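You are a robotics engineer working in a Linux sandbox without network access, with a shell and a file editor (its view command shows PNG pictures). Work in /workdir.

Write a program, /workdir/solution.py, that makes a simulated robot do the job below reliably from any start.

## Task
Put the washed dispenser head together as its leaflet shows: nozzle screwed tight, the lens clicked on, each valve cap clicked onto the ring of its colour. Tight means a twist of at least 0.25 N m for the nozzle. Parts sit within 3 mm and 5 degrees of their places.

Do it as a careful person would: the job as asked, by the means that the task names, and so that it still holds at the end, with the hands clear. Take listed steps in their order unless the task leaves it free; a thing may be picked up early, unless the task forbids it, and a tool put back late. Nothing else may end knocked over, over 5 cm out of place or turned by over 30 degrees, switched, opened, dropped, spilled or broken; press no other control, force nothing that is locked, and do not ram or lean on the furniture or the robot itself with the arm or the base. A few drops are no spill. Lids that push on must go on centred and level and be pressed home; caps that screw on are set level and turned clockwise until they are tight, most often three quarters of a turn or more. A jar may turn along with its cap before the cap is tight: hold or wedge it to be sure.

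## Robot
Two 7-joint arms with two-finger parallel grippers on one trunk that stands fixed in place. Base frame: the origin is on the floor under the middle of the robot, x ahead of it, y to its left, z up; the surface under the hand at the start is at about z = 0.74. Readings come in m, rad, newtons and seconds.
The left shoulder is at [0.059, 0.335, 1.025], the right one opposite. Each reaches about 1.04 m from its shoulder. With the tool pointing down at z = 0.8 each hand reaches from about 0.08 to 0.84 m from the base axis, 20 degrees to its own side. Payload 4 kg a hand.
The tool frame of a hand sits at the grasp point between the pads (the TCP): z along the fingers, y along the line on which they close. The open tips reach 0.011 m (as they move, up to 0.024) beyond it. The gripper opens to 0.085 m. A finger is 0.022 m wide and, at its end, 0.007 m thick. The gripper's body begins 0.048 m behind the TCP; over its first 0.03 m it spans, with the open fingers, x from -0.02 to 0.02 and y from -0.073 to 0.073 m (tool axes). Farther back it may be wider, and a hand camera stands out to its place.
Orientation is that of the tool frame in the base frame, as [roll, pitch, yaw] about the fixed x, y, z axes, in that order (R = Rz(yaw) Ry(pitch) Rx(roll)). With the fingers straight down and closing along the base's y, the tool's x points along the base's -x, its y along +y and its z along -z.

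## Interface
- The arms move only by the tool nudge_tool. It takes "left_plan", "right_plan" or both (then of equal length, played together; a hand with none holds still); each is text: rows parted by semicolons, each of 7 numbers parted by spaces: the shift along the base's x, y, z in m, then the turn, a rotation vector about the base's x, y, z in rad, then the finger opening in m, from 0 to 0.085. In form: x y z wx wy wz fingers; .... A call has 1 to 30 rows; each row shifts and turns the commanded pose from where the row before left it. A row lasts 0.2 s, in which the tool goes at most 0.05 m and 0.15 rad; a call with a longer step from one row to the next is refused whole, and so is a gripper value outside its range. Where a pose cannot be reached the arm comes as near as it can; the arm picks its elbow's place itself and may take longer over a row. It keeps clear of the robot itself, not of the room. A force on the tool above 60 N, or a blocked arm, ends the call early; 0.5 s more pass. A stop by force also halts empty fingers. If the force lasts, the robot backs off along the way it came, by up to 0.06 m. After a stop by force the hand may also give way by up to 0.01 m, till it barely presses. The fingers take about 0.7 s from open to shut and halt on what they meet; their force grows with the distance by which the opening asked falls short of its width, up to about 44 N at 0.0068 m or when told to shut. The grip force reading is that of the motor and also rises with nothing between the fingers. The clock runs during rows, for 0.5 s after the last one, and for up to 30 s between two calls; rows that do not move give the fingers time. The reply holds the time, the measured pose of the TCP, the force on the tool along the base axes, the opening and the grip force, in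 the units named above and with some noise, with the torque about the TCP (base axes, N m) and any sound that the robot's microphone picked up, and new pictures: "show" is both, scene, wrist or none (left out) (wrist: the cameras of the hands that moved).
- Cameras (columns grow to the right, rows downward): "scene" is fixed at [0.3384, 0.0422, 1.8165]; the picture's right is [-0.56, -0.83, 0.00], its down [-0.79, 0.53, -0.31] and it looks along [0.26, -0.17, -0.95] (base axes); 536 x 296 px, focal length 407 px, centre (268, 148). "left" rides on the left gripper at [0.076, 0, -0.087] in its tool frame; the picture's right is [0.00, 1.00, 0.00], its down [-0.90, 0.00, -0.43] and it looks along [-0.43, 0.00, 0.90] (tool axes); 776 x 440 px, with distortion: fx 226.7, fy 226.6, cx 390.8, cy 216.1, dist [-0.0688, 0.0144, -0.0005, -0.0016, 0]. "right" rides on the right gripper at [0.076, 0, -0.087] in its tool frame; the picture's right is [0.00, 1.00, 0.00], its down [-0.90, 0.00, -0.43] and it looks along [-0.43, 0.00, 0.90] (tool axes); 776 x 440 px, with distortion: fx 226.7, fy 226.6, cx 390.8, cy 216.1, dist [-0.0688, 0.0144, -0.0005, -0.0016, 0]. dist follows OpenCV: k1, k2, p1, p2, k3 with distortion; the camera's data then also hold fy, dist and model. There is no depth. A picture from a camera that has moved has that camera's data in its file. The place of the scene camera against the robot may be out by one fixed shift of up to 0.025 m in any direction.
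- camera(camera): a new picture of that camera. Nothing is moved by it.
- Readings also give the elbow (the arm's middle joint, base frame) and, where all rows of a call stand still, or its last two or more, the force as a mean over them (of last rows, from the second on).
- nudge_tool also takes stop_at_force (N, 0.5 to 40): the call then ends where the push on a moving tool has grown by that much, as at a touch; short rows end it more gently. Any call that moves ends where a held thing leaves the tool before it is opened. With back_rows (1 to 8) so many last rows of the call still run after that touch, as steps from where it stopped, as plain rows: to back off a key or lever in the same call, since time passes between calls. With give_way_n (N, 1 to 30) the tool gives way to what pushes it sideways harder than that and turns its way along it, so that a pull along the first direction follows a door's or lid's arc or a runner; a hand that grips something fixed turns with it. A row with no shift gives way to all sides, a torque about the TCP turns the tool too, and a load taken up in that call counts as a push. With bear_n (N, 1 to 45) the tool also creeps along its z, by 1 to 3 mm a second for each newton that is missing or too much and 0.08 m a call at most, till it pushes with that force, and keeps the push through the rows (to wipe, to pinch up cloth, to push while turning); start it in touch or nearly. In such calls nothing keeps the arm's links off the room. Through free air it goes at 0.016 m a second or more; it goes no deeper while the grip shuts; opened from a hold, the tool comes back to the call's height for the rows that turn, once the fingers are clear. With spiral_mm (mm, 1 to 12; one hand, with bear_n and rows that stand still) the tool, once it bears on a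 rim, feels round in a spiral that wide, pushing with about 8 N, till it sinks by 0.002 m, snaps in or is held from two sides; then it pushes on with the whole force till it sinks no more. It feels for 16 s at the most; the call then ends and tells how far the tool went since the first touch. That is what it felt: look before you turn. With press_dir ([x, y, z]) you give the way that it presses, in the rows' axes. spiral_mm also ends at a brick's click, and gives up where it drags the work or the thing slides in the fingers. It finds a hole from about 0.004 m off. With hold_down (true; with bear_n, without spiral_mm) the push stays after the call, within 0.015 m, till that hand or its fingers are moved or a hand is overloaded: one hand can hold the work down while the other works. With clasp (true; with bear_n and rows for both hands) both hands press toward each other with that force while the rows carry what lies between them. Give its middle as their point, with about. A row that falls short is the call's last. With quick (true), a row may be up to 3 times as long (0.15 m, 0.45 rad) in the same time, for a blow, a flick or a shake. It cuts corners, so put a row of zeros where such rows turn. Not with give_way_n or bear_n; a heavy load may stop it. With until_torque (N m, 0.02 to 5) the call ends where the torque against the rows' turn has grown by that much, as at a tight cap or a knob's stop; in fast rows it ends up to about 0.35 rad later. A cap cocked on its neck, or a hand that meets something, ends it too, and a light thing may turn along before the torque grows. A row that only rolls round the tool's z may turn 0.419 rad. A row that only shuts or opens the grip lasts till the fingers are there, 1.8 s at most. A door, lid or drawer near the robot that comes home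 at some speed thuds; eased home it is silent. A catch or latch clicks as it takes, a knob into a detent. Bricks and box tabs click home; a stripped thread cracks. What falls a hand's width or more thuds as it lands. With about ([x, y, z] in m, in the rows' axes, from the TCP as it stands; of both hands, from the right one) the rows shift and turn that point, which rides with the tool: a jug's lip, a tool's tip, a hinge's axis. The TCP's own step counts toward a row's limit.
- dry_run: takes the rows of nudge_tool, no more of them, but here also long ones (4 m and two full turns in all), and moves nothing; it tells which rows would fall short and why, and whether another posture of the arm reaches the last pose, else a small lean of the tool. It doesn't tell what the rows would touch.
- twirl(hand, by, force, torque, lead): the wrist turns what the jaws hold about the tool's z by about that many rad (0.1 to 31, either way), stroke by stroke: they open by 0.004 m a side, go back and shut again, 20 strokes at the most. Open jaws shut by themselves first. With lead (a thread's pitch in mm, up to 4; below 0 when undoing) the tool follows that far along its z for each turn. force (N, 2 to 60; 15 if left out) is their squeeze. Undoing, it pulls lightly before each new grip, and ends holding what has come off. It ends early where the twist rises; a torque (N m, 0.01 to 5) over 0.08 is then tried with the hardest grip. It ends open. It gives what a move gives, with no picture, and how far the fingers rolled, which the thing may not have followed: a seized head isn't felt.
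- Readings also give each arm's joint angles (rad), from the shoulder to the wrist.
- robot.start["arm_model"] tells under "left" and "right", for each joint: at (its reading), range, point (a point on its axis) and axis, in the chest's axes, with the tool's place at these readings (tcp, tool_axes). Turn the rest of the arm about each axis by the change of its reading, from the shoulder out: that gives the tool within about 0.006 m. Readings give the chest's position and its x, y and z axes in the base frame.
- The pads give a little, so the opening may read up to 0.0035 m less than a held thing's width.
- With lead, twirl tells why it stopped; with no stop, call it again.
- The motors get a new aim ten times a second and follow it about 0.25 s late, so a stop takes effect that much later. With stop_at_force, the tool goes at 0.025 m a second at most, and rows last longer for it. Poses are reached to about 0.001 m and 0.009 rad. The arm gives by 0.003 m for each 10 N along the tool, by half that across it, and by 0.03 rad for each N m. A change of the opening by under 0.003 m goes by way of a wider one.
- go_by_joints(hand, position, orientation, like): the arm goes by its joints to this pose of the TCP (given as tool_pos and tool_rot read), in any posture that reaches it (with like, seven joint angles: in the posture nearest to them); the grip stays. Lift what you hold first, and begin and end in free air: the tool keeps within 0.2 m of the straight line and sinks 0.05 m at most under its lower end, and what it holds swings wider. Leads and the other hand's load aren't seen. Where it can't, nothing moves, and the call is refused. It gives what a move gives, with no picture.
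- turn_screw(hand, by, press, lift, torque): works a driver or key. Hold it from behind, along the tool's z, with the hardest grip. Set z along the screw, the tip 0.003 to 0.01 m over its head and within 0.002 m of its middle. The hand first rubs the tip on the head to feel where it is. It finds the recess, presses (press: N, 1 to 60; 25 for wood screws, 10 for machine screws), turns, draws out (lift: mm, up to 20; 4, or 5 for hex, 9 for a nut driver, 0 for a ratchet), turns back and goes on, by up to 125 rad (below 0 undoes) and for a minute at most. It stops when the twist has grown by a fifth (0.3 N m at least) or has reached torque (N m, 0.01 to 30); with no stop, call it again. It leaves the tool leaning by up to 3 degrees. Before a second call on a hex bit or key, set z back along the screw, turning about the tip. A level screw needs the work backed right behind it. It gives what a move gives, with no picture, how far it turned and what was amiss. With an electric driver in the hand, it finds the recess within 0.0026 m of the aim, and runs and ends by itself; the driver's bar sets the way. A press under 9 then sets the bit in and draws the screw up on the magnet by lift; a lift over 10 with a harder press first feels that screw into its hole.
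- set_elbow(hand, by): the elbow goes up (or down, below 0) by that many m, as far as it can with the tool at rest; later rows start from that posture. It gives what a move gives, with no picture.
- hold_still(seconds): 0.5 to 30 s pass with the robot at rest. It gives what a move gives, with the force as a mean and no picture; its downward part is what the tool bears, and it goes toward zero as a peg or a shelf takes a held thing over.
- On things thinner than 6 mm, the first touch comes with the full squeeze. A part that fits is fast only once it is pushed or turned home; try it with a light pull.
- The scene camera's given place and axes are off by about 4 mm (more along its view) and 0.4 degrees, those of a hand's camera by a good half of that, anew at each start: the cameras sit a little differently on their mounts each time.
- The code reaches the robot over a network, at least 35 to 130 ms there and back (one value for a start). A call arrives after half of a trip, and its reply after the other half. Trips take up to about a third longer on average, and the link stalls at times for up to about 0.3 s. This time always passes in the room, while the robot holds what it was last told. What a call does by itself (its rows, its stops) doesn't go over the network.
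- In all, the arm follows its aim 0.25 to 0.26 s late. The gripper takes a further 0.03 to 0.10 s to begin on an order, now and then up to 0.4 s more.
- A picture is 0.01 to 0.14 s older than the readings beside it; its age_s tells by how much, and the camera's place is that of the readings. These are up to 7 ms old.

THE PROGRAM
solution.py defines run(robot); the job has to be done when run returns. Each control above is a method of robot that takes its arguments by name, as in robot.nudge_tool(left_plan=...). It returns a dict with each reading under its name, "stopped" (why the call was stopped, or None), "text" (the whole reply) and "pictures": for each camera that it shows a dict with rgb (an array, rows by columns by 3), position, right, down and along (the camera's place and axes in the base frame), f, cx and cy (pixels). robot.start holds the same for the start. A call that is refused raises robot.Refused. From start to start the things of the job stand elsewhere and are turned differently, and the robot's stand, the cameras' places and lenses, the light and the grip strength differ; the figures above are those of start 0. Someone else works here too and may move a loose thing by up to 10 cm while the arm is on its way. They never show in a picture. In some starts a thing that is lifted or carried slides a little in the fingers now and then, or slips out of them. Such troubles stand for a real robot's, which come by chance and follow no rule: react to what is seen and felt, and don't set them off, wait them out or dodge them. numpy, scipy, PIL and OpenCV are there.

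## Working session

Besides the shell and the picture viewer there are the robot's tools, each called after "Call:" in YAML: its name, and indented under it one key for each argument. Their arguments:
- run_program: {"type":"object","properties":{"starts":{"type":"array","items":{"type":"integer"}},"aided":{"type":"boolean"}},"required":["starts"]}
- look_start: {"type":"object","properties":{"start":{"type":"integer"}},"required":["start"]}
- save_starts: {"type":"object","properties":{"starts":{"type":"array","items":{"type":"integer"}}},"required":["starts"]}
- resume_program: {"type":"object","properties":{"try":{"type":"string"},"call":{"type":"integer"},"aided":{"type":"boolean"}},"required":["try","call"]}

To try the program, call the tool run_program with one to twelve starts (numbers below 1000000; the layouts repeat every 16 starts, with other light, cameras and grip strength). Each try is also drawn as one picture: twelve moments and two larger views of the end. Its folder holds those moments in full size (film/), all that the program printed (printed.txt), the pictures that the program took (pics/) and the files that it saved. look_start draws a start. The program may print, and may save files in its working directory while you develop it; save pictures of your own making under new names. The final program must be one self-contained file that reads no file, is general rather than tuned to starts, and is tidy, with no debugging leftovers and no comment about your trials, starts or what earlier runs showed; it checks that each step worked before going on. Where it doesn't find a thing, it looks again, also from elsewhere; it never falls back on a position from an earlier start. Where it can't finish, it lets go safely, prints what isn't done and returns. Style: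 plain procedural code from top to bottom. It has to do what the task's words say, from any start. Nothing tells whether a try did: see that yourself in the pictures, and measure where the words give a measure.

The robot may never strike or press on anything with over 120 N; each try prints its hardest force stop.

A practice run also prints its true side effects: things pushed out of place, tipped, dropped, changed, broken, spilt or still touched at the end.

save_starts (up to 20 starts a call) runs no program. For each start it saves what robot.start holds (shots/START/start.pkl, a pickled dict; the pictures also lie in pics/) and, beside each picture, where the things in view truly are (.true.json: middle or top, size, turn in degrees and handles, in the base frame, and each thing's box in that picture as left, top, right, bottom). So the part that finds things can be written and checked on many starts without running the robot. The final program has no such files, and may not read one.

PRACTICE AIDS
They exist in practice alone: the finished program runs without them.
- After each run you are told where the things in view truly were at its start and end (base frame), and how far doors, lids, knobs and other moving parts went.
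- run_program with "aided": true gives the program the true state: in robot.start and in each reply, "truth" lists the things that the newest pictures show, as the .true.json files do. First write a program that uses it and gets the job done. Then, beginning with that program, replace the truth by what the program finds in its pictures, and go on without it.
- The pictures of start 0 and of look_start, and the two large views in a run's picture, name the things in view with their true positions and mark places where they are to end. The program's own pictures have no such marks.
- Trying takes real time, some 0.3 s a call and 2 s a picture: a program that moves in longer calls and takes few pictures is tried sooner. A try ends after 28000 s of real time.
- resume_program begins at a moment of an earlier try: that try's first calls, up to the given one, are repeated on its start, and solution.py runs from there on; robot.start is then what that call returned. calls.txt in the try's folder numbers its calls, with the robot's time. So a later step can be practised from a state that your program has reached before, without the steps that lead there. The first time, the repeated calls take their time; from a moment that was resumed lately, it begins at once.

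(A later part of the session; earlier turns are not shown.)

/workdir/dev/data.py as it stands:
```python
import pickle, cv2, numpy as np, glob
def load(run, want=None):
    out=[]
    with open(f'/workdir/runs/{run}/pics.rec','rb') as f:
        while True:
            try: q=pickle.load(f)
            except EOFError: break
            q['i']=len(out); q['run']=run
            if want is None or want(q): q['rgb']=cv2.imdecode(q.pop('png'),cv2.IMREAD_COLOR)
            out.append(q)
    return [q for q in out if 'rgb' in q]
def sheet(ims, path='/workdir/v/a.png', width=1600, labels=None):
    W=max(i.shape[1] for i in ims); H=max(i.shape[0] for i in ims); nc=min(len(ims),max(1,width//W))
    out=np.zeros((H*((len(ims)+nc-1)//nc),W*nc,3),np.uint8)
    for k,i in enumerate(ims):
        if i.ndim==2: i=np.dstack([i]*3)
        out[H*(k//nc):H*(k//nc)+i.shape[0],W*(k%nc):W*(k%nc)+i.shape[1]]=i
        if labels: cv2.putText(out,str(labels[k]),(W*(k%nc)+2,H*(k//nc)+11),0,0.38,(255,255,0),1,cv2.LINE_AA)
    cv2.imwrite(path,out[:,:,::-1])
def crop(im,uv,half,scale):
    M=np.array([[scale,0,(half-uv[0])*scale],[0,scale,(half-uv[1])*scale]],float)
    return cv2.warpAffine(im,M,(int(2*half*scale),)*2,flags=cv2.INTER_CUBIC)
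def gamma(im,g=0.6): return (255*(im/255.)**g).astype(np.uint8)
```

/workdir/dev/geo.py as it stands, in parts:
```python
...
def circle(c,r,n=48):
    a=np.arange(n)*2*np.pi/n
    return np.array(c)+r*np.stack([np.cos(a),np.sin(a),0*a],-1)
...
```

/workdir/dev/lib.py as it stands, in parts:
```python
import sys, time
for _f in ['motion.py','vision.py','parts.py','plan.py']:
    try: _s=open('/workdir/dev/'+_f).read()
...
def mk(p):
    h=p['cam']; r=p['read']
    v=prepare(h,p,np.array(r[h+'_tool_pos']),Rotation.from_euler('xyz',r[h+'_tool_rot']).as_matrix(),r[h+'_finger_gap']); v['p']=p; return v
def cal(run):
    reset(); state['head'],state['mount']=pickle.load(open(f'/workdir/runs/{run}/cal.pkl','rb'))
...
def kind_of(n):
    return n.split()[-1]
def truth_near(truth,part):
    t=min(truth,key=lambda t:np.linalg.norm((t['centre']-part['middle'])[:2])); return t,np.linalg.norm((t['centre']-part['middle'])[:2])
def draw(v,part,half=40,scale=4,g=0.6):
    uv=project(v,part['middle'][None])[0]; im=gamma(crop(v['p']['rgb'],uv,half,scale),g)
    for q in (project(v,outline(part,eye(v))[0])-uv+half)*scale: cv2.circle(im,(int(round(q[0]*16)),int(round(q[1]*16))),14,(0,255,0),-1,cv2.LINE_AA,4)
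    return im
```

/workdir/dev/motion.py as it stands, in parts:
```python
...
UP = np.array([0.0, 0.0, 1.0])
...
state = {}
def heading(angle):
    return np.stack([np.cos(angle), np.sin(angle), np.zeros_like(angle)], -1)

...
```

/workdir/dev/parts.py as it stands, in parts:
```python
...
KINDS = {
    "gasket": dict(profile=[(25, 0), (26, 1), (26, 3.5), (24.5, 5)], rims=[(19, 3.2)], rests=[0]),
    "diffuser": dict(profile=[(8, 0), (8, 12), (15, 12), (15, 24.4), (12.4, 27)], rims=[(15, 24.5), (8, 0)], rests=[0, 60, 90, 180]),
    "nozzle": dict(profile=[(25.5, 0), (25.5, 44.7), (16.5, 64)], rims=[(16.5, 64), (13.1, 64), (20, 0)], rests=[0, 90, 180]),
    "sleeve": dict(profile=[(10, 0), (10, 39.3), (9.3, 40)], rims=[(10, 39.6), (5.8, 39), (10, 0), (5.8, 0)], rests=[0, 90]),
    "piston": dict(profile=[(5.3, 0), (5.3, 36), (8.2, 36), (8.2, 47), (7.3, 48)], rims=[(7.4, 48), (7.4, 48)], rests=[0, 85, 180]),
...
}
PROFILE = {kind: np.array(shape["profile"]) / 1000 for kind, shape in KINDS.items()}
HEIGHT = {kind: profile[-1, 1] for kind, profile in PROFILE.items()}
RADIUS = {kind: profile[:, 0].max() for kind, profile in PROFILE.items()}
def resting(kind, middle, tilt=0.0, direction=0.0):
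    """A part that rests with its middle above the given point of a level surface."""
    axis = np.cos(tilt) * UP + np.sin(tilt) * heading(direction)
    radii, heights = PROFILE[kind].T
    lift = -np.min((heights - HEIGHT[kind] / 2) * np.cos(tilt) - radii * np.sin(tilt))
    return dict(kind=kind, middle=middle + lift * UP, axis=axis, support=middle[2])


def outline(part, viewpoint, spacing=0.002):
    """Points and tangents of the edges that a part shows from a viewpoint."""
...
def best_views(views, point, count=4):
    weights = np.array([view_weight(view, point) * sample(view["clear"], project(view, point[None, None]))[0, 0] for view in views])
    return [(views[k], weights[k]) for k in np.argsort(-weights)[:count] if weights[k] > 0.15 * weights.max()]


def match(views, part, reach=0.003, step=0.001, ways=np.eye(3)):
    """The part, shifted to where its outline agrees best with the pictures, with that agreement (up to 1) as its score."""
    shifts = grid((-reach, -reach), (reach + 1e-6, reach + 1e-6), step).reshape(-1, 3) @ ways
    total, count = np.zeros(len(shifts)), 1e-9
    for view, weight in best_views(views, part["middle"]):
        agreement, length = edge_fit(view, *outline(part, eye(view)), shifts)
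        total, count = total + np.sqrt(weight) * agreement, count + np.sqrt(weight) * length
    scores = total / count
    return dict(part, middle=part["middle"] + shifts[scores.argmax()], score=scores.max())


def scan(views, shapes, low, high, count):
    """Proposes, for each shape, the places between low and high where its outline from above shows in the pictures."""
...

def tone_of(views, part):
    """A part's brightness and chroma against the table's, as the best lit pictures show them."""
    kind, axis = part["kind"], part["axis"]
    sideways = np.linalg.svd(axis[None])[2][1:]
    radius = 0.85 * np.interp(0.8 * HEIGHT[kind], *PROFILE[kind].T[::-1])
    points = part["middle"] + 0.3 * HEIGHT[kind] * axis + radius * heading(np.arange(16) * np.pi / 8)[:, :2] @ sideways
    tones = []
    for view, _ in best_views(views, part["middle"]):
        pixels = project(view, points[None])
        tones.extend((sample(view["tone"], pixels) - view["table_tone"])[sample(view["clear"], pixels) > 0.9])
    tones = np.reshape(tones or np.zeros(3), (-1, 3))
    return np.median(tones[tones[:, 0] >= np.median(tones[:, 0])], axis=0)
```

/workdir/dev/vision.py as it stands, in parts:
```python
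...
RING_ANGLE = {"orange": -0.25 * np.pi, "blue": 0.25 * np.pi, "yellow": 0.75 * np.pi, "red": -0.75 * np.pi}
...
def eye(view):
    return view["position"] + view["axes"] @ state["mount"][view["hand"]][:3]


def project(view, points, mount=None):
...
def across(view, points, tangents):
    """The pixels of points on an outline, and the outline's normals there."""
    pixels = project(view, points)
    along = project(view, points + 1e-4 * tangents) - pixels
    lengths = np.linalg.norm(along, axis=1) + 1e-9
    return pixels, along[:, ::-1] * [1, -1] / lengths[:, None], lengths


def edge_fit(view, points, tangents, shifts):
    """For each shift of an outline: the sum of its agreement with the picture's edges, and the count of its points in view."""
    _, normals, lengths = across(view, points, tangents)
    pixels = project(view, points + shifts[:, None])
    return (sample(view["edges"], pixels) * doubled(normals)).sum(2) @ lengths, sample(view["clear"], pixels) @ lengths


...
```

View /workdir/v/a.png

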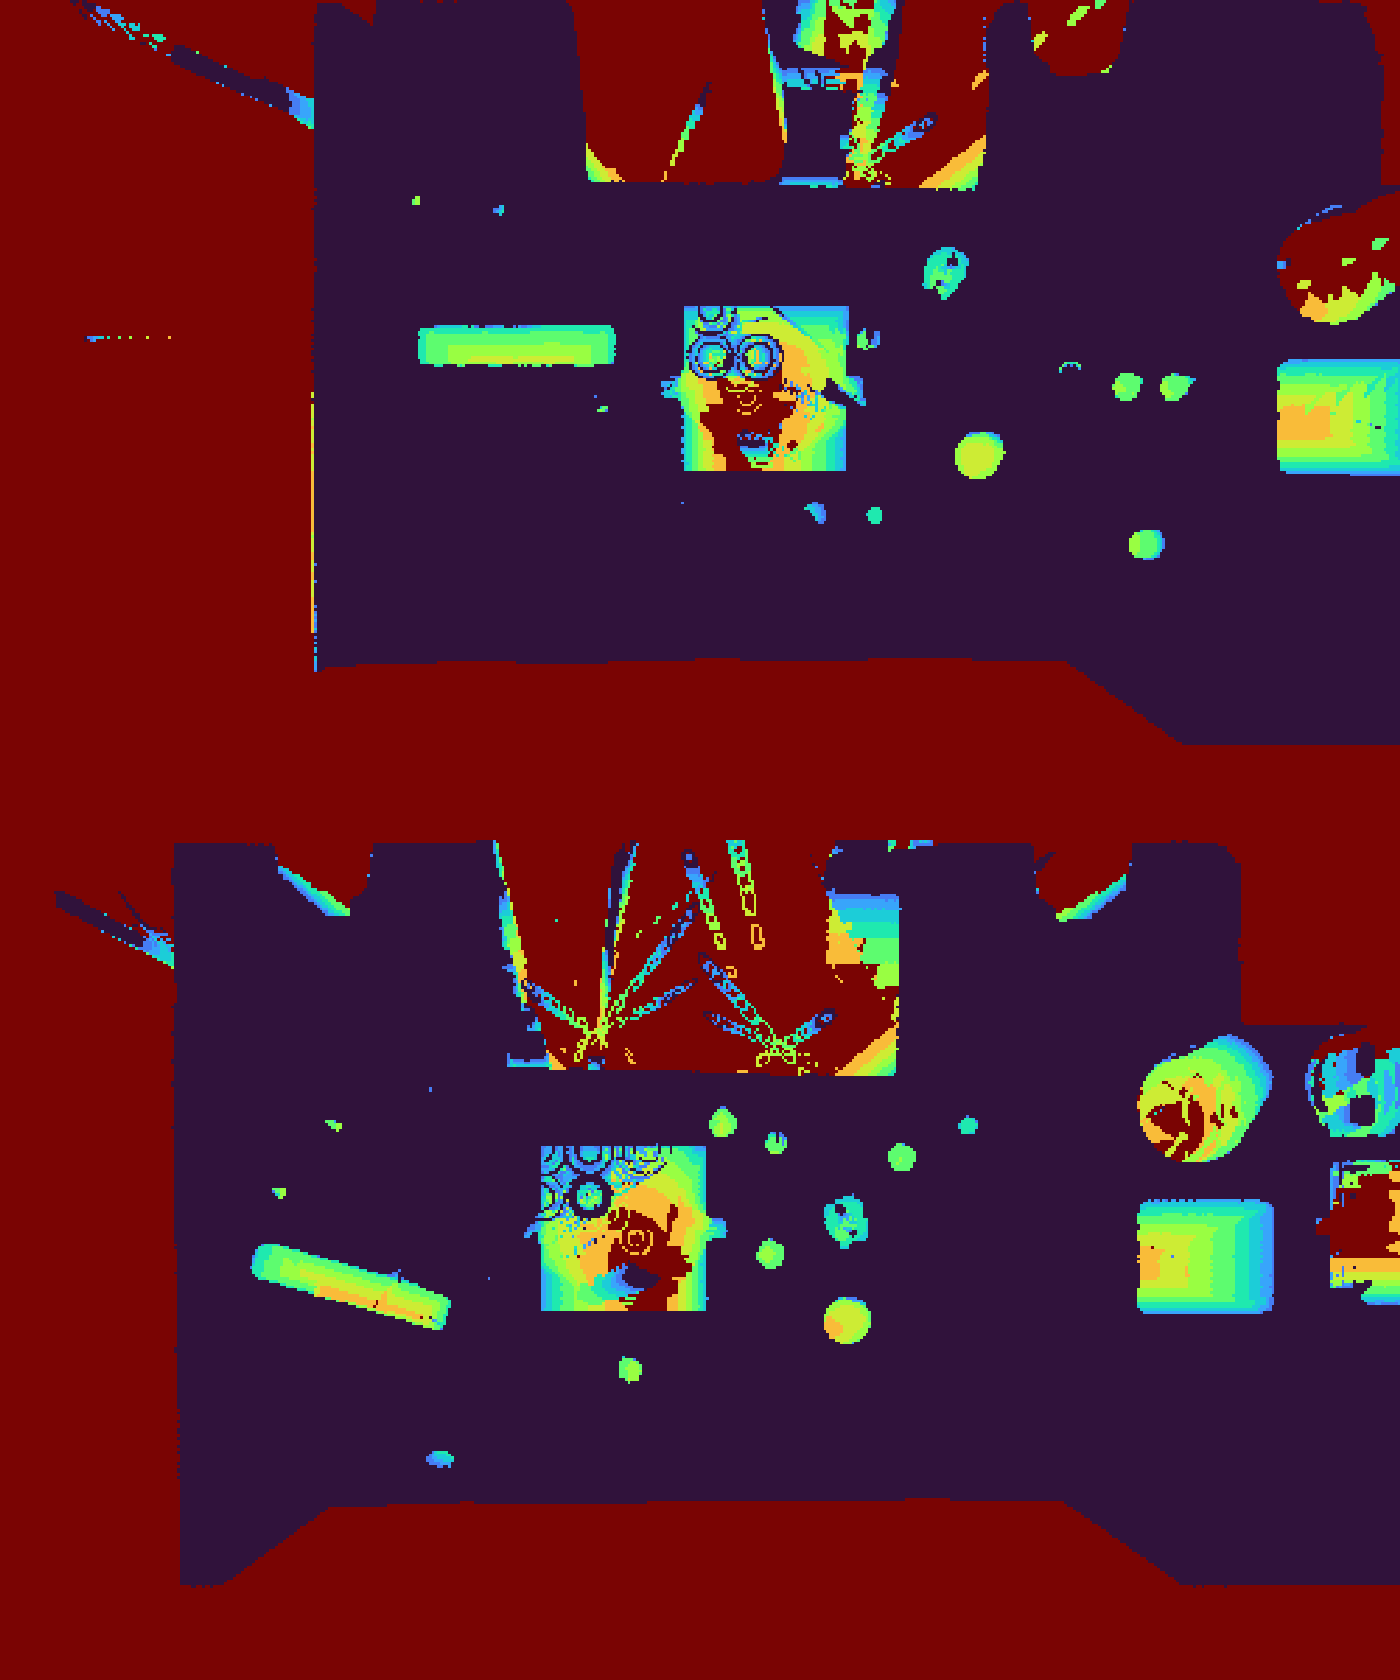

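```bash
cd /workdir/dev && cat > t12.py <<'EOF'
from lib import *
run='009_start2'; cal(run); head=state['head']
ps=load(run,lambda q:q['tag'] and (q['tag'][0] in 'ABCH'))
c=[]
for p in ps:
    v=dict(p); v.update(hand=p['cam'],position=np.array(p['read'][p['cam']+'_tool_pos']),axes=Rotation.from_euler('xyz',p['read'][p['cam']+'_tool_rot']).as_matrix())
    uv=project(v,head[None,:3]-0.03*UP)[0]; d=eye(v)-head[:3]
    if 100<uv[0]<680 and 70<uv[1]<250: c.append((np.linalg.norm(d[:2])/d[2],p['i'],v,uv))
c.sort(key=lambda x:-x[0]); ims=[]
for _,i,v,uv in c[:4]:
    im=gamma(crop(v['rgb'],uv,160,2.5),0.5)
    a=heading(np.arange(90)*np.pi/45)
    P=[head[:3]+0.076*a,head[:3]+0.076*a-0.047*UP]+[head[:3]+np.array([[sx*0.086,sy*0.086,-0.055+h] for sx in(-1,1) for sy in(-1,1) for h in (0,0.008)])]
    for q in (project(v,np.concatenate(P))-uv+160)*2.5: cv2.circle(im,(int(q[0]),int(q[1])),1,(0,255,0),-1)
    ims.append(im)
sheet(ims)
EOF
python t12.py
```

```text
(no output)
```

View /workdir/v/a.png

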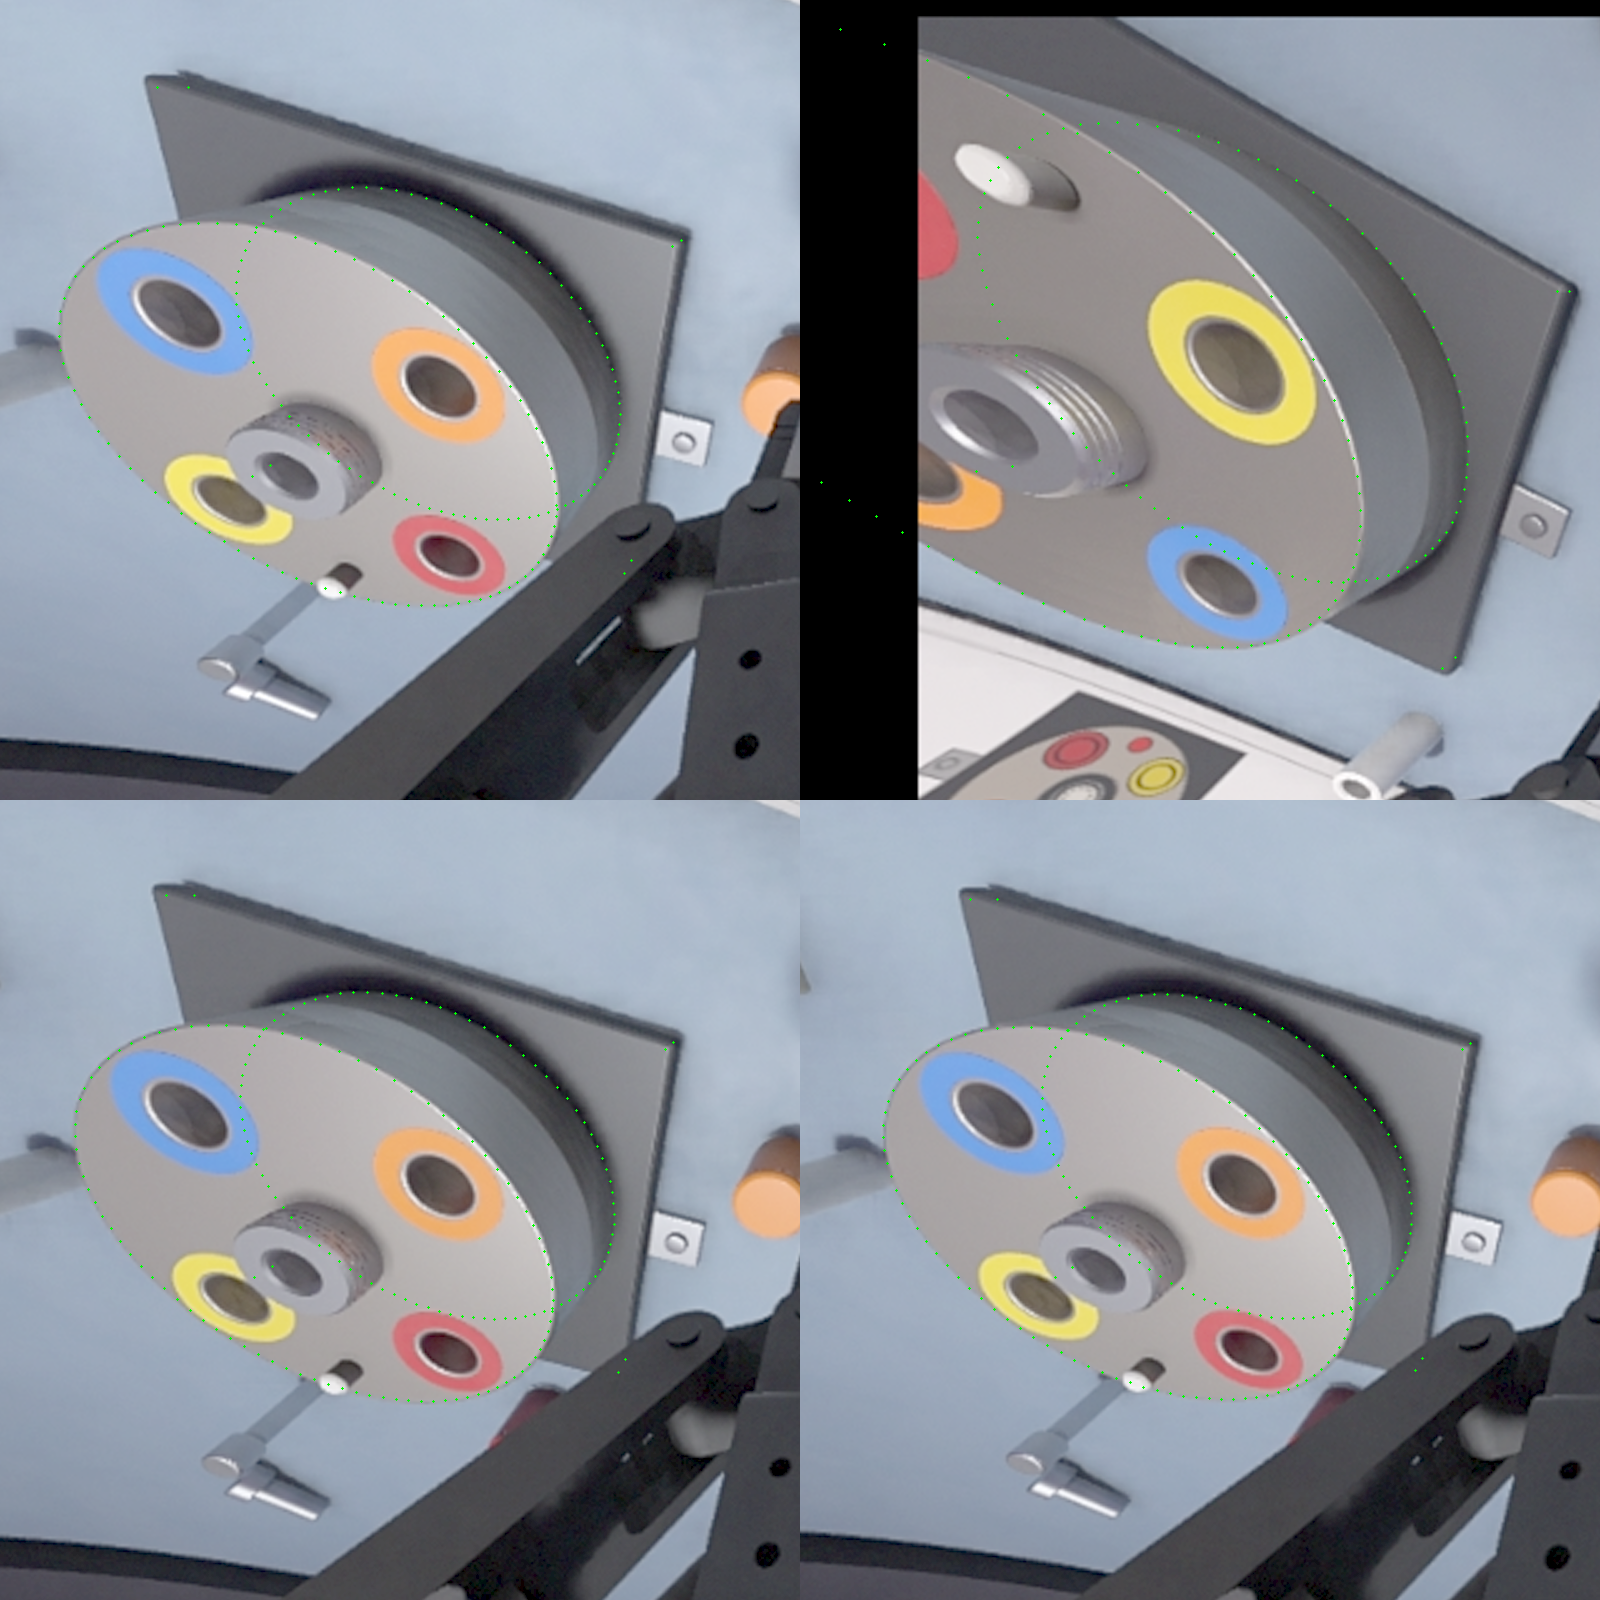

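```bash
cd /workdir/dev && python - <<'EOF'
s=open('parts.py').read()
s=s.replace('''    scores = total / count
    return dict(part, middle=part["middle"] + shifts[scores.argmax()], score=scores.max())''','''    best = np.argmax(total / (count + 0.3 * count.max()))
    score = total[best] / count[best]
    return dict(part, middle=part["middle"] + shifts[best], score=score, size=count[best])''')
s=s.replace('''    total, count = np.zeros(len(shifts)), 1e-9
    for view, weight in best_views(views, part["middle"]):
        agreement, length = edge_fit(view, *outline(part, eye(view)), shifts)
        total, count = total + np.sqrt(weight) * agreement, count + np.sqrt(weight) * length
''','''    total, count = np.zeros(len(shifts)), np.full(len(shifts), 1e-9)
    for view, weight in best_views(views, part["middle"]):
        agreement, length = edge_fit(view, *outline(part, eye(view)), shifts)
        total, count = total + weight * agreement, count + weight * length
''')
s=s.replace('''    return [(views[k], weights[k]) for k in np.argsort(-weights)[:count] if weights[k] > 0.15 * weights.max()]''','''    chosen = [k for k in np.argsort(-weights)[:count] if weights[k] > 0.1 * weights.max()]
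    return [(views[k], np.sqrt(weights[k]) / np.sqrt(weights[chosen]).sum()) for k in chosen]''')
s=s.replace("def tone_of(views, part):\n    \"\"\"A part's brightness and chroma against the table's, as the best lit pictures show them.\"\"\"","def colour_of(views, part):\n    \"\"\"The name of a part's colour, as the best lit pictures show it.\"\"\"")
s=s.replace('''    return np.median(tones[tones[:, 0] >= np.median(tones[:, 0])], axis=0)
''','''    light, *chroma = np.median(tones[tones[:, 0] >= np.median(tones[:, 0])], axis=0)
    hue = np.degrees(np.arctan2(chroma[1], chroma[0])) % 360
    for colour, (low, high, strength) in HUES.items():
        if low <= hue < high and np.hypot(*chroma) > strength:
            return colour
    return "plain"


def footprint(part):
    """Upright cylinders (x, y, radius, top) that together hold a part."""
    kind, axis = part["kind"], part["axis"]
    if abs(axis[2]) > 0.9:
        return np.array([[*part["middle"][:2], RADIUS[kind], part["middle"][2] + HEIGHT[kind] / 2]])
    along = np.linspace(-1, 1, 5) * max(HEIGHT[kind] / 2 - RADIUS[kind] / 2, 0)
    return np.array([[*(part["middle"] + step * axis)[:2], RADIUS[kind], part["support"] + 2 * RADIUS[kind]] for step in along])


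def gap_between(first, second):
    a, b = footprint(first)[:, None], footprint(second)
    return np.min(np.hypot(a[..., 0] - b[:, 0], a[..., 1] - b[:, 1]) - a[..., 2] - b[:, 2])


def refine(views, part, supports):
    """The best fit near a proposed part, also trying it turned, end for end and on other surfaces."""
    kind, (x, y, rise) = part["kind"], part["axis"]
    tilt, direction = np.arccos(rise), np.arctan2(y, x)

    def trial(support, tilt, direction, reach=0.003, step=0.001):
        found = match(views, resting(kind, np.r_[part["middle"][:2], support], tilt, direction), reach, step)
        return dict(found, tilt=tilt, direction=direction)

    part = max((trial(support, tilt, direction) for support in supports), key=evidence)
    if abs(rise) < 0.9 and part["score"] > 0.2:
        for turns in ((-0.09, 0.09, np.pi), (-0.04, 0.04), (-0.02, 0.02)):
            part = max([part] + [trial(part["support"], tilt, part["direction"] + turn, 0.002) for turn in turns], key=evidence)
    return match(views, part, 0.0008, 0.0002)


def evidence(part):
    return (part["score"] - 0.2) * np.sqrt(part["size"])


def find_parts(views, low, high, count, support):
    """All the parts that the pictures show between two corners, on a surface at the height of support."""
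    groups = []
    for kind, shape in KINDS.items():
        for tilt in np.radians(shape["rests"]):
            directions = np.radians(np.arange(0, 180 if kind in ("sleeve", "cap") else 360, 12)) if np.sin(tilt) > 0.1 else [0.0]
            groups.append([resting(kind, support * UP, tilt, direction) for direction in directions])
    groups.append([resting("gasket", (support + GASKET_REST) * UP)])
    candidates = []
    for proposal in scan(views, groups, low, high, count):
        colour = colour_of(views, proposal)
        if colour in KINDS[proposal["kind"]]["colours"]:
            candidates.append(dict(refine(views, proposal, [proposal["support"]]), colour=colour))
    parts = []
    for part in sorted(candidates, key=evidence, reverse=True):
        if part["score"] > 0.22 and all(gap_between(part, other) > -0.004 for other in parts):
            parts.append(part)
    state['cand']=candidates
    return parts
''')
for k,c in dict(gasket='["green"]',diffuser='["plain"]',nozzle='["plain"]',sleeve='["plain"]',piston='["plain"]',cap='list(RING_ANGLE)',lens='["red"]').items():
    i=s.index('"%s": dict('%k); j=s.index('),\n',i); s=s[:j]+', colours='+c+s[j:]
s=s.replace("PROFILE = {",'''GASKET_REST = 0.01
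HUES = {"blue": (15, 100, 0.17), "red": (155, 203, 0.55), "orange": (203, 242, 0.55), "yellow": (242, 290, 0.55), "green": (290, 360, 0.35)}
PROFILE = {''')
open('parts.py','w').write(s)
v=open('vision.py').read()
v=v.replace("    _, normals, lengths = across(view, points, tangents)\n","    _, normals, lengths = across(view, points, tangents)\n    lengths /= lengths.max()\n")
open('vision.py','w').write(v)
EOF
cat > t13.py <<'EOF'
from lib import *
def desc(p,truth):
    t,d=truth_near(truth,p); tl=round(np.degrees(np.arccos(p['axis'][2])))
    ok=d<0.004 and kind_of(t['name'])==p['kind'] and abs(t['tilt']-tl)<15 and (p['kind']!='cap' or p['colour'] in t['name'])
    return ('' if ok else 'X')+'%s%s %.2f/%.1f'%(p['kind'][:3],tl or '',p['score'],evidence(p))+('' if ok else '[%s %s]'%(t['name'][-6:],t['tilt']) if d<0.02 else '(%.2f,%.2f)'%tuple(p['middle'][:2])),ok,t
if __name__=='__main__':
  for run in sys.argv[1:]:
    cal(run)
    V=[mk(p) for p in load(run,lambda q:q['tag']=='survey2')]; t1=time.time()
    truth=list({str(t):t for v in V for t in v['p']['truth']}.values())
    P=find_parts(V,np.array([0.25,-0.62]),np.array([0.9,0.62]),10,0.74); print(run,time.time()-t1)
    D=[desc(p,truth) for p in P]; print('  ',*[d[0]+';' for d in D][:32])
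    print('   missed',[(t['name'],t['centre'],t['tilt']) for t in truth if kind_of(t['name']) in KINDS and not any(d[1] and d[2] is t for d in D)])
EOF
export OMP_NUM_THREADS=1; python t13.py 009_start0 009_start1 > /tmp/a & python t13.py 009_start2 009_start11; wait; cat /tmp/a
```

```text
009_start2 29.177804231643677
   noz 0.67/6.0; cap 0.74/5.7; cap 0.73/5.6; gas 0.76/5.1; cap 0.69/5.1; dif 0.62/4.3; cap90 0.60/4.1; sle 0.57/3.6; pis 0.58/3.4; sle 0.57/3.4; sle 0.56/3.2; pis 0.54/3.1; len 0.70/3.0; sle90 0.48/2.8; pis 0.51/2.7; Xpis 0.37/1.7(0.90,0.49); Xpis85 0.33/1.2(0.28,0.46); Xpis85 0.32/1.1(0.50,-0.09); Xcap90 0.31/1.1(0.87,0.60); Xsle90 0.32/1.1(0.63,0.34); Xpis85 0.31/1.0(0.47,0.47); Xnoz 0.28/1.0(0.62,0.02); Xsle90 0.30/0.9(0.63,0.15); Xnoz180 0.27/0.8(0.54,0.01); Xsle90 0.28/0.8(0.84,0.47); Xpis85 0.28/0.7(0.62,0.61); Xpis 0.28/0.7(0.78,-0.04); Xnoz 0.25/0.6(0.54,-0.06); Xpis 0.22/0.2(0.79,-0.05);
   missed [('valve piston', [0.313, 0.083, 0.748], 85)]
009_start11 31.221187353134155
   noz 0.65/5.7; cap 0.73/5.6; cap 0.69/5.2; cap 0.69/5.1; cap 0.69/5.1; gas 0.74/5.0; dif 0.64/4.4; sle 0.61/3.9; sle 0.61/3.8; len90 0.68/3.0; pis 0.51/3.0; sle90 0.49/2.8; sle90 0.46/2.5; pis 0.46/2.5; Xsle90 0.33/1.3(0.47,0.11); Xnoz 0.30/1.3(0.54,0.04); Xpis85 0.34/1.2(0.28,0.56); Xnoz 0.30/1.1(0.54,0.12); Xsle90 0.31/1.1(0.47,0.07); Xnoz90 0.28/1.0(0.78,-0.11); Xsle90 0.30/1.0(0.50,0.29); Xpis 0.29/0.9(0.70,-0.52); Xsle90 0.29/0.9(0.50,0.01); Xpis85 0.29/0.8(0.47,0.56); Xpis85 0.29/0.8(0.84,0.58); Xpis85 0.26/0.5(0.87,0.56); Xpis85 0.26/0.5(0.37,0.24); Xpis 0.25/0.5(0.62,0.04); Xpis85 0.25/0.4(0.62,0.18); Xdif60 0.23/0.3(0.66,0.62); Xsle90 0.23/0.3(0.65,0.00); Xnoz 0.22/0.3(0.62,0.12);
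   missed [('valve piston', [0.412, 0.111, 0.748], 85), ('valve piston', [0.549, 0.31, 0.747], 85)]
009_start0 30.33411979675293
   noz 0.63/5.6; cap 0.74/5.6; cap 0.71/5.3; gas 0.77/5.1; cap180 0.68/5.0; cap 0.65/4.6; dif 0.57/3.7; sle 0.50/2.9; sle 0.49/2.7; len90 0.67/2.7; pis 0.49/2.7; sle 0.49/2.7; pis 0.47/2.5; sle 0.46/2.4; pis 0.43/2.2; Xsle90 0.39/2.0(0.46,0.44); Xpis85 0.40/1.8(0.87,0.49); Xnoz90 0.36/1.8(0.84,0.00); Xpis85 0.36/1.6(0.42,0.43); Xsle90 0.35/1.4(0.63,0.29); Xpis85 0.33/1.3(0.76,0.44); Xpis85 0.33/1.2(0.81,0.10); Xpis85 0.33/1.1(0.88,0.48); Xsle90 0.31/1.0(0.63,0.10); Xnoz 0.27/0.9(0.54,-0.11); Xpis85 0.31/0.8(0.88,0.42); Xpis85 0.29/0.8(0.62,0.56); Xnoz 0.26/0.7(0.62,-0.03); Xpis180 0.30/0.7(0.44,0.43); Xpis85 0.26/0.6(0.89,-0.09); Xnoz180 0.24/0.5(0.54,-0.03); Xpis85 0.25/0.5(0.80,-0.18);
   missed [('valve piston', [0.553, -0.216, 0.748], 85)]
009_start1 31.649328470230103
   noz 0.65/5.9; Xcap180 0.65/5.4[ve cap 0]; gas 0.78/5.4; dif 0.72/5.2; cap 0.70/5.0; cap 0.70/4.9; sle 0.68/4.5; sle 0.63/4.2; cap90 0.59/4.1; sle 0.63/4.1; sle 0.62/4.0; pis 0.63/3.9; len 0.72/3.2; pis85 0.47/2.6; pis 0.47/2.5; pis85 0.38/1.6; Xnoz 0.32/1.5(0.62,-0.01); Xsle90 0.34/1.3(0.63,0.39); Xsle90 0.33/1.2(0.63,0.21); Xpis85 0.33/1.2(0.28,0.51); Xnoz 0.28/1.0(0.54,-0.01); Xpis85 0.29/0.9(0.52,-0.05); Xnoz 0.27/0.9(0.62,0.07); Xpis 0.28/0.8(0.82,-0.11); Xpis85 0.29/0.8(0.65,-0.05); Xpis85 0.28/0.7(0.80,-0.13); Xpis85 0.28/0.7(0.88,0.52); Xsle90 0.26/0.6(0.47,0.53); Xpis 0.26/0.6(0.70,-0.56); Xpis 0.24/0.4(0.83,-0.13); Xsle90 0.24/0.4(0.58,0.13); Xpis 0.23/0.3(0.83,-0.10);
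   missed [('orange valve cap', [0.721, -0.07, 0.756], 0)]
```

```bash
cd /workdir/dev && cat > t14.py <<'EOF'
from lib import *
ims=[];lab=[]
for run in ['009_start0','009_start1','009_start2','009_start11']:
    cal(run)
    V=[mk(p) for p in load(run,lambda q:q['tag']=='survey2')]
    ps=load(run,lambda q:q['tag'] and q['tag'][:3] in ('A2 ','B2 '))
    for k in range(0,len(ps),2):
        W=[mk(p) for p in ps[k:k+2]]; kind=kind_of(ps[k]['tag'])
        if kind not in KINDS: continue
        t=min([t for t in ps[k]['truth'] if kind_of(t['name'])==kind],key=lambda t:np.linalg.norm((t['centre']-eye(W[0]))[:2]))
        c=np.r_[t['centre'][:2],0.74]
        b=max((match(W,resting(kind,c,np.radians(t['tilt']),d),0.002) for d in np.radians(np.arange(0,360,6))),key=evidence)
        b=refine(W,b,[0.74]); s=match(V,b,0.001,0.0005)
        P=find_parts(W,c[:2]-0.03,c[:2]+0.03,2,0.74)
        print(run,kind,t['tilt'],t['yaw'],'close %.2f survey %.2f'%(b['score'],s['score']),[(p['kind'],round(p['score'],2),round(evidence(p),1),round(p['axis']@b['axis'],2)) for p in P])
        if kind=='piston' or len(ims)<8:
            v=best_views(V,b['middle'])[0][0]
            ims+=[gamma(crop(W[0]['p']['rgb'],project(W[0],b['middle'][None])[0],50,2)),draw(W[0],b,50,2),draw(W[1],b,50,2),gamma(crop(v['p']['rgb'],project(v,b['middle'][None])[0],33.4,3))]
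sheet(ims)
EOF
python t14.py
```

```text
009_start0 piston 85 169.0 close 0.42 survey 0.38 [('piston', np.float64(0.42), np.float64(2.0), np.float64(1.0)), ('sleeve', np.float64(0.28), np.float64(0.8), np.float64(-0.98))]
009_start0 cap 180 -69.0 close 0.59 survey 0.67 [('cap', np.float64(0.66), np.float64(4.6), np.float64(-1.0))]
009_start0 lens 90 -74.0 close 0.65 survey 0.67 [('lens', np.float64(0.65), np.float64(2.6), np.float64(1.0)), ('piston', np.float64(0.26), np.float64(0.6), np.float64(0.95))]
009_start1 piston 85 69.0 close 0.58 survey 0.34 [('piston', np.float64(0.58), np.float64(3.4), np.float64(1.0)), ('sleeve', np.float64(0.24), np.float64(0.3), np.float64(-1.0))]
009_start1 piston 85 66.0 close 0.54 survey 0.48 [('piston', np.float64(0.54), np.float64(3.0), np.float64(1.0))]
009_start1 cap 90 159.0 close 0.63 survey 0.58 [('cap', np.float64(0.63), np.float64(4.2), np.float64(1.0))]
009_start2 sleeve 90 133.0 close 0.62 survey 0.47 [('sleeve', np.float64(0.62), np.float64(3.9), np.float64(1.0)), ('piston', np.float64(0.27), np.float64(0.5), np.float64(0.0))]
009_start2 piston 85 164.0 close 0.50 survey 0.48 [('piston', np.float64(0.5), np.float64(2.7), np.float64(1.0))]
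009_start2 cap 90 -117.0 close 0.64 survey 0.60 [('cap', np.float64(0.64), np.float64(4.5), np.float64(1.0))]
009_start11 piston 85 140.0 close 0.48 survey 0.42 [('piston', np.float64(0.49), np.float64(2.6), np.float64(1.0)), ('cap', np.float64(0.44), np.float64(2.4), np.float64(0.09)), ('sleeve', np.float64(0.28), np.float64(0.7), np.float64(-1.0))]
009_start11 sleeve 90 155.0 close 0.62 survey 0.46 [('sleeve', np.float64(0.62), np.float64(3.9), np.float64(1.0)), ('sleeve', np.float64(0.29), np.float64(0.9), np.float64(0.29))]
009_start11 sleeve 90 -2.0 close 0.62 survey 0.46 [('sleeve', np.float64(0.59), np.float64(3.7), np.float64(-1.0)), ('sleeve', np.float64(0.22), np.float64(0.2), np.float64(1.0))]
009_start11 piston 85 76.0 close 0.40 survey 0.20 [('piston', np.float64(0.4), np.float64(1.8), np.float64(1.0))]
```

View /workdir/v/a.png

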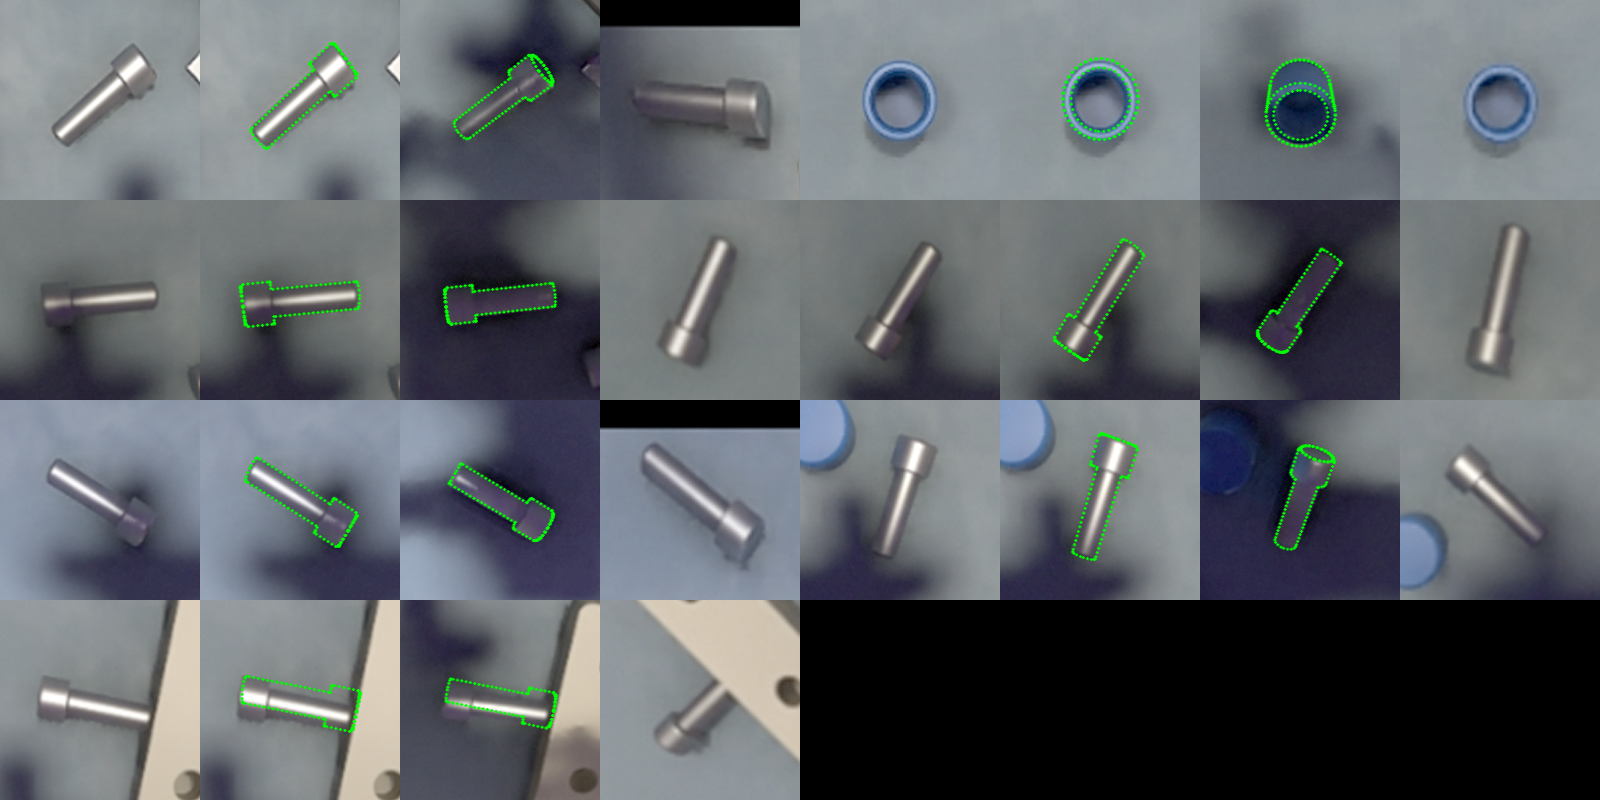

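```bash
cd /workdir/dev && cat > t15.py <<'EOF'
from lib import *
ims=[];lab=[]
for run,j in [('009_start11',-1),('009_start1',0)]:
    cal(run)
    ps=load(run,lambda q:q['tag'] and q['tag'][:3] in ('A2 ','B2 ') and 'piston' in q['tag'] and 'rack' not in q['tag'])
    k=(2*j)%len(ps); W=[mk(p) for p in ps[k:k+2]]; kind='piston'
    t=min([t for t in ps[k]['truth'] if kind_of(t['name'])==kind],key=lambda t:np.linalg.norm((t['centre']-eye(W[0]))[:2])); print(t)
    c=np.r_[t['centre'][:2],0.74]
    L=[match(W,resting(kind,c,np.radians(t['tilt']),d),0.004,0.0005) for d in np.radians(np.arange(0,360,2))]
    b=max(L,key=evidence); b2=max([l for l in L if l['axis']@b['axis']<0],key=evidence); print(b,b2)
    for v in W:
        uv=project(v,b['middle'][None])[0]
        ims+=[gamma(crop(v['p']['rgb'],uv,40,5)),crop((np.linalg.norm(v['edges'],axis=2)*255).astype(np.uint8),uv,40,5),draw(v,b,40,5),draw(v,b2,40,5)]
sheet(ims)
EOF
python t15.py
```

```text
{'name': 'valve piston', 'centre': [0.549, 0.31, 0.747], 'size': [0.017, 0.017, 0.048], 'yaw': 76.0, 'tilt': 85, 'foot_top_z': [0.734, 0.761]}
{'kind': 'piston', 'middle': array([0.55, 0.31, 0.75]), 'axis': array([ 0.96, -0.27,  0.09]), 'support': np.float64(0.74), 'score': np.float64(0.41646454887782614), 'size': np.float64(85.34928725073702)} {'kind': 'piston', 'middle': array([0.55, 0.31, 0.75]), 'axis': array([-0.96,  0.27,  0.09]), 'support': np.float64(0.74), 'score': np.float64(0.3967754910216813), 'size': np.float64(79.97633687938823)}
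{'name': 'valve piston', 'centre': [0.377, 0.057, 0.748], 'size': [0.017, 0.017, 0.048], 'yaw': 69.0, 'tilt': 85, 'foot_top_z': [0.734, 0.761]}
{'kind': 'piston', 'middle': array([0.38, 0.06, 0.75]), 'axis': array([ 0.88, -0.47,  0.09]), 'support': np.float64(0.74), 'score': np.float64(0.567372633331804), 'size': np.float64(79.41400520801507)} {'kind': 'piston', 'middle': array([0.38, 0.06, 0.75]), 'axis': array([-0.88,  0.47,  0.09]), 'support': np.float64(0.74), 'score': np.float64(0.3374406021672436), 'size': np.float64(85.2482572586205)}
```

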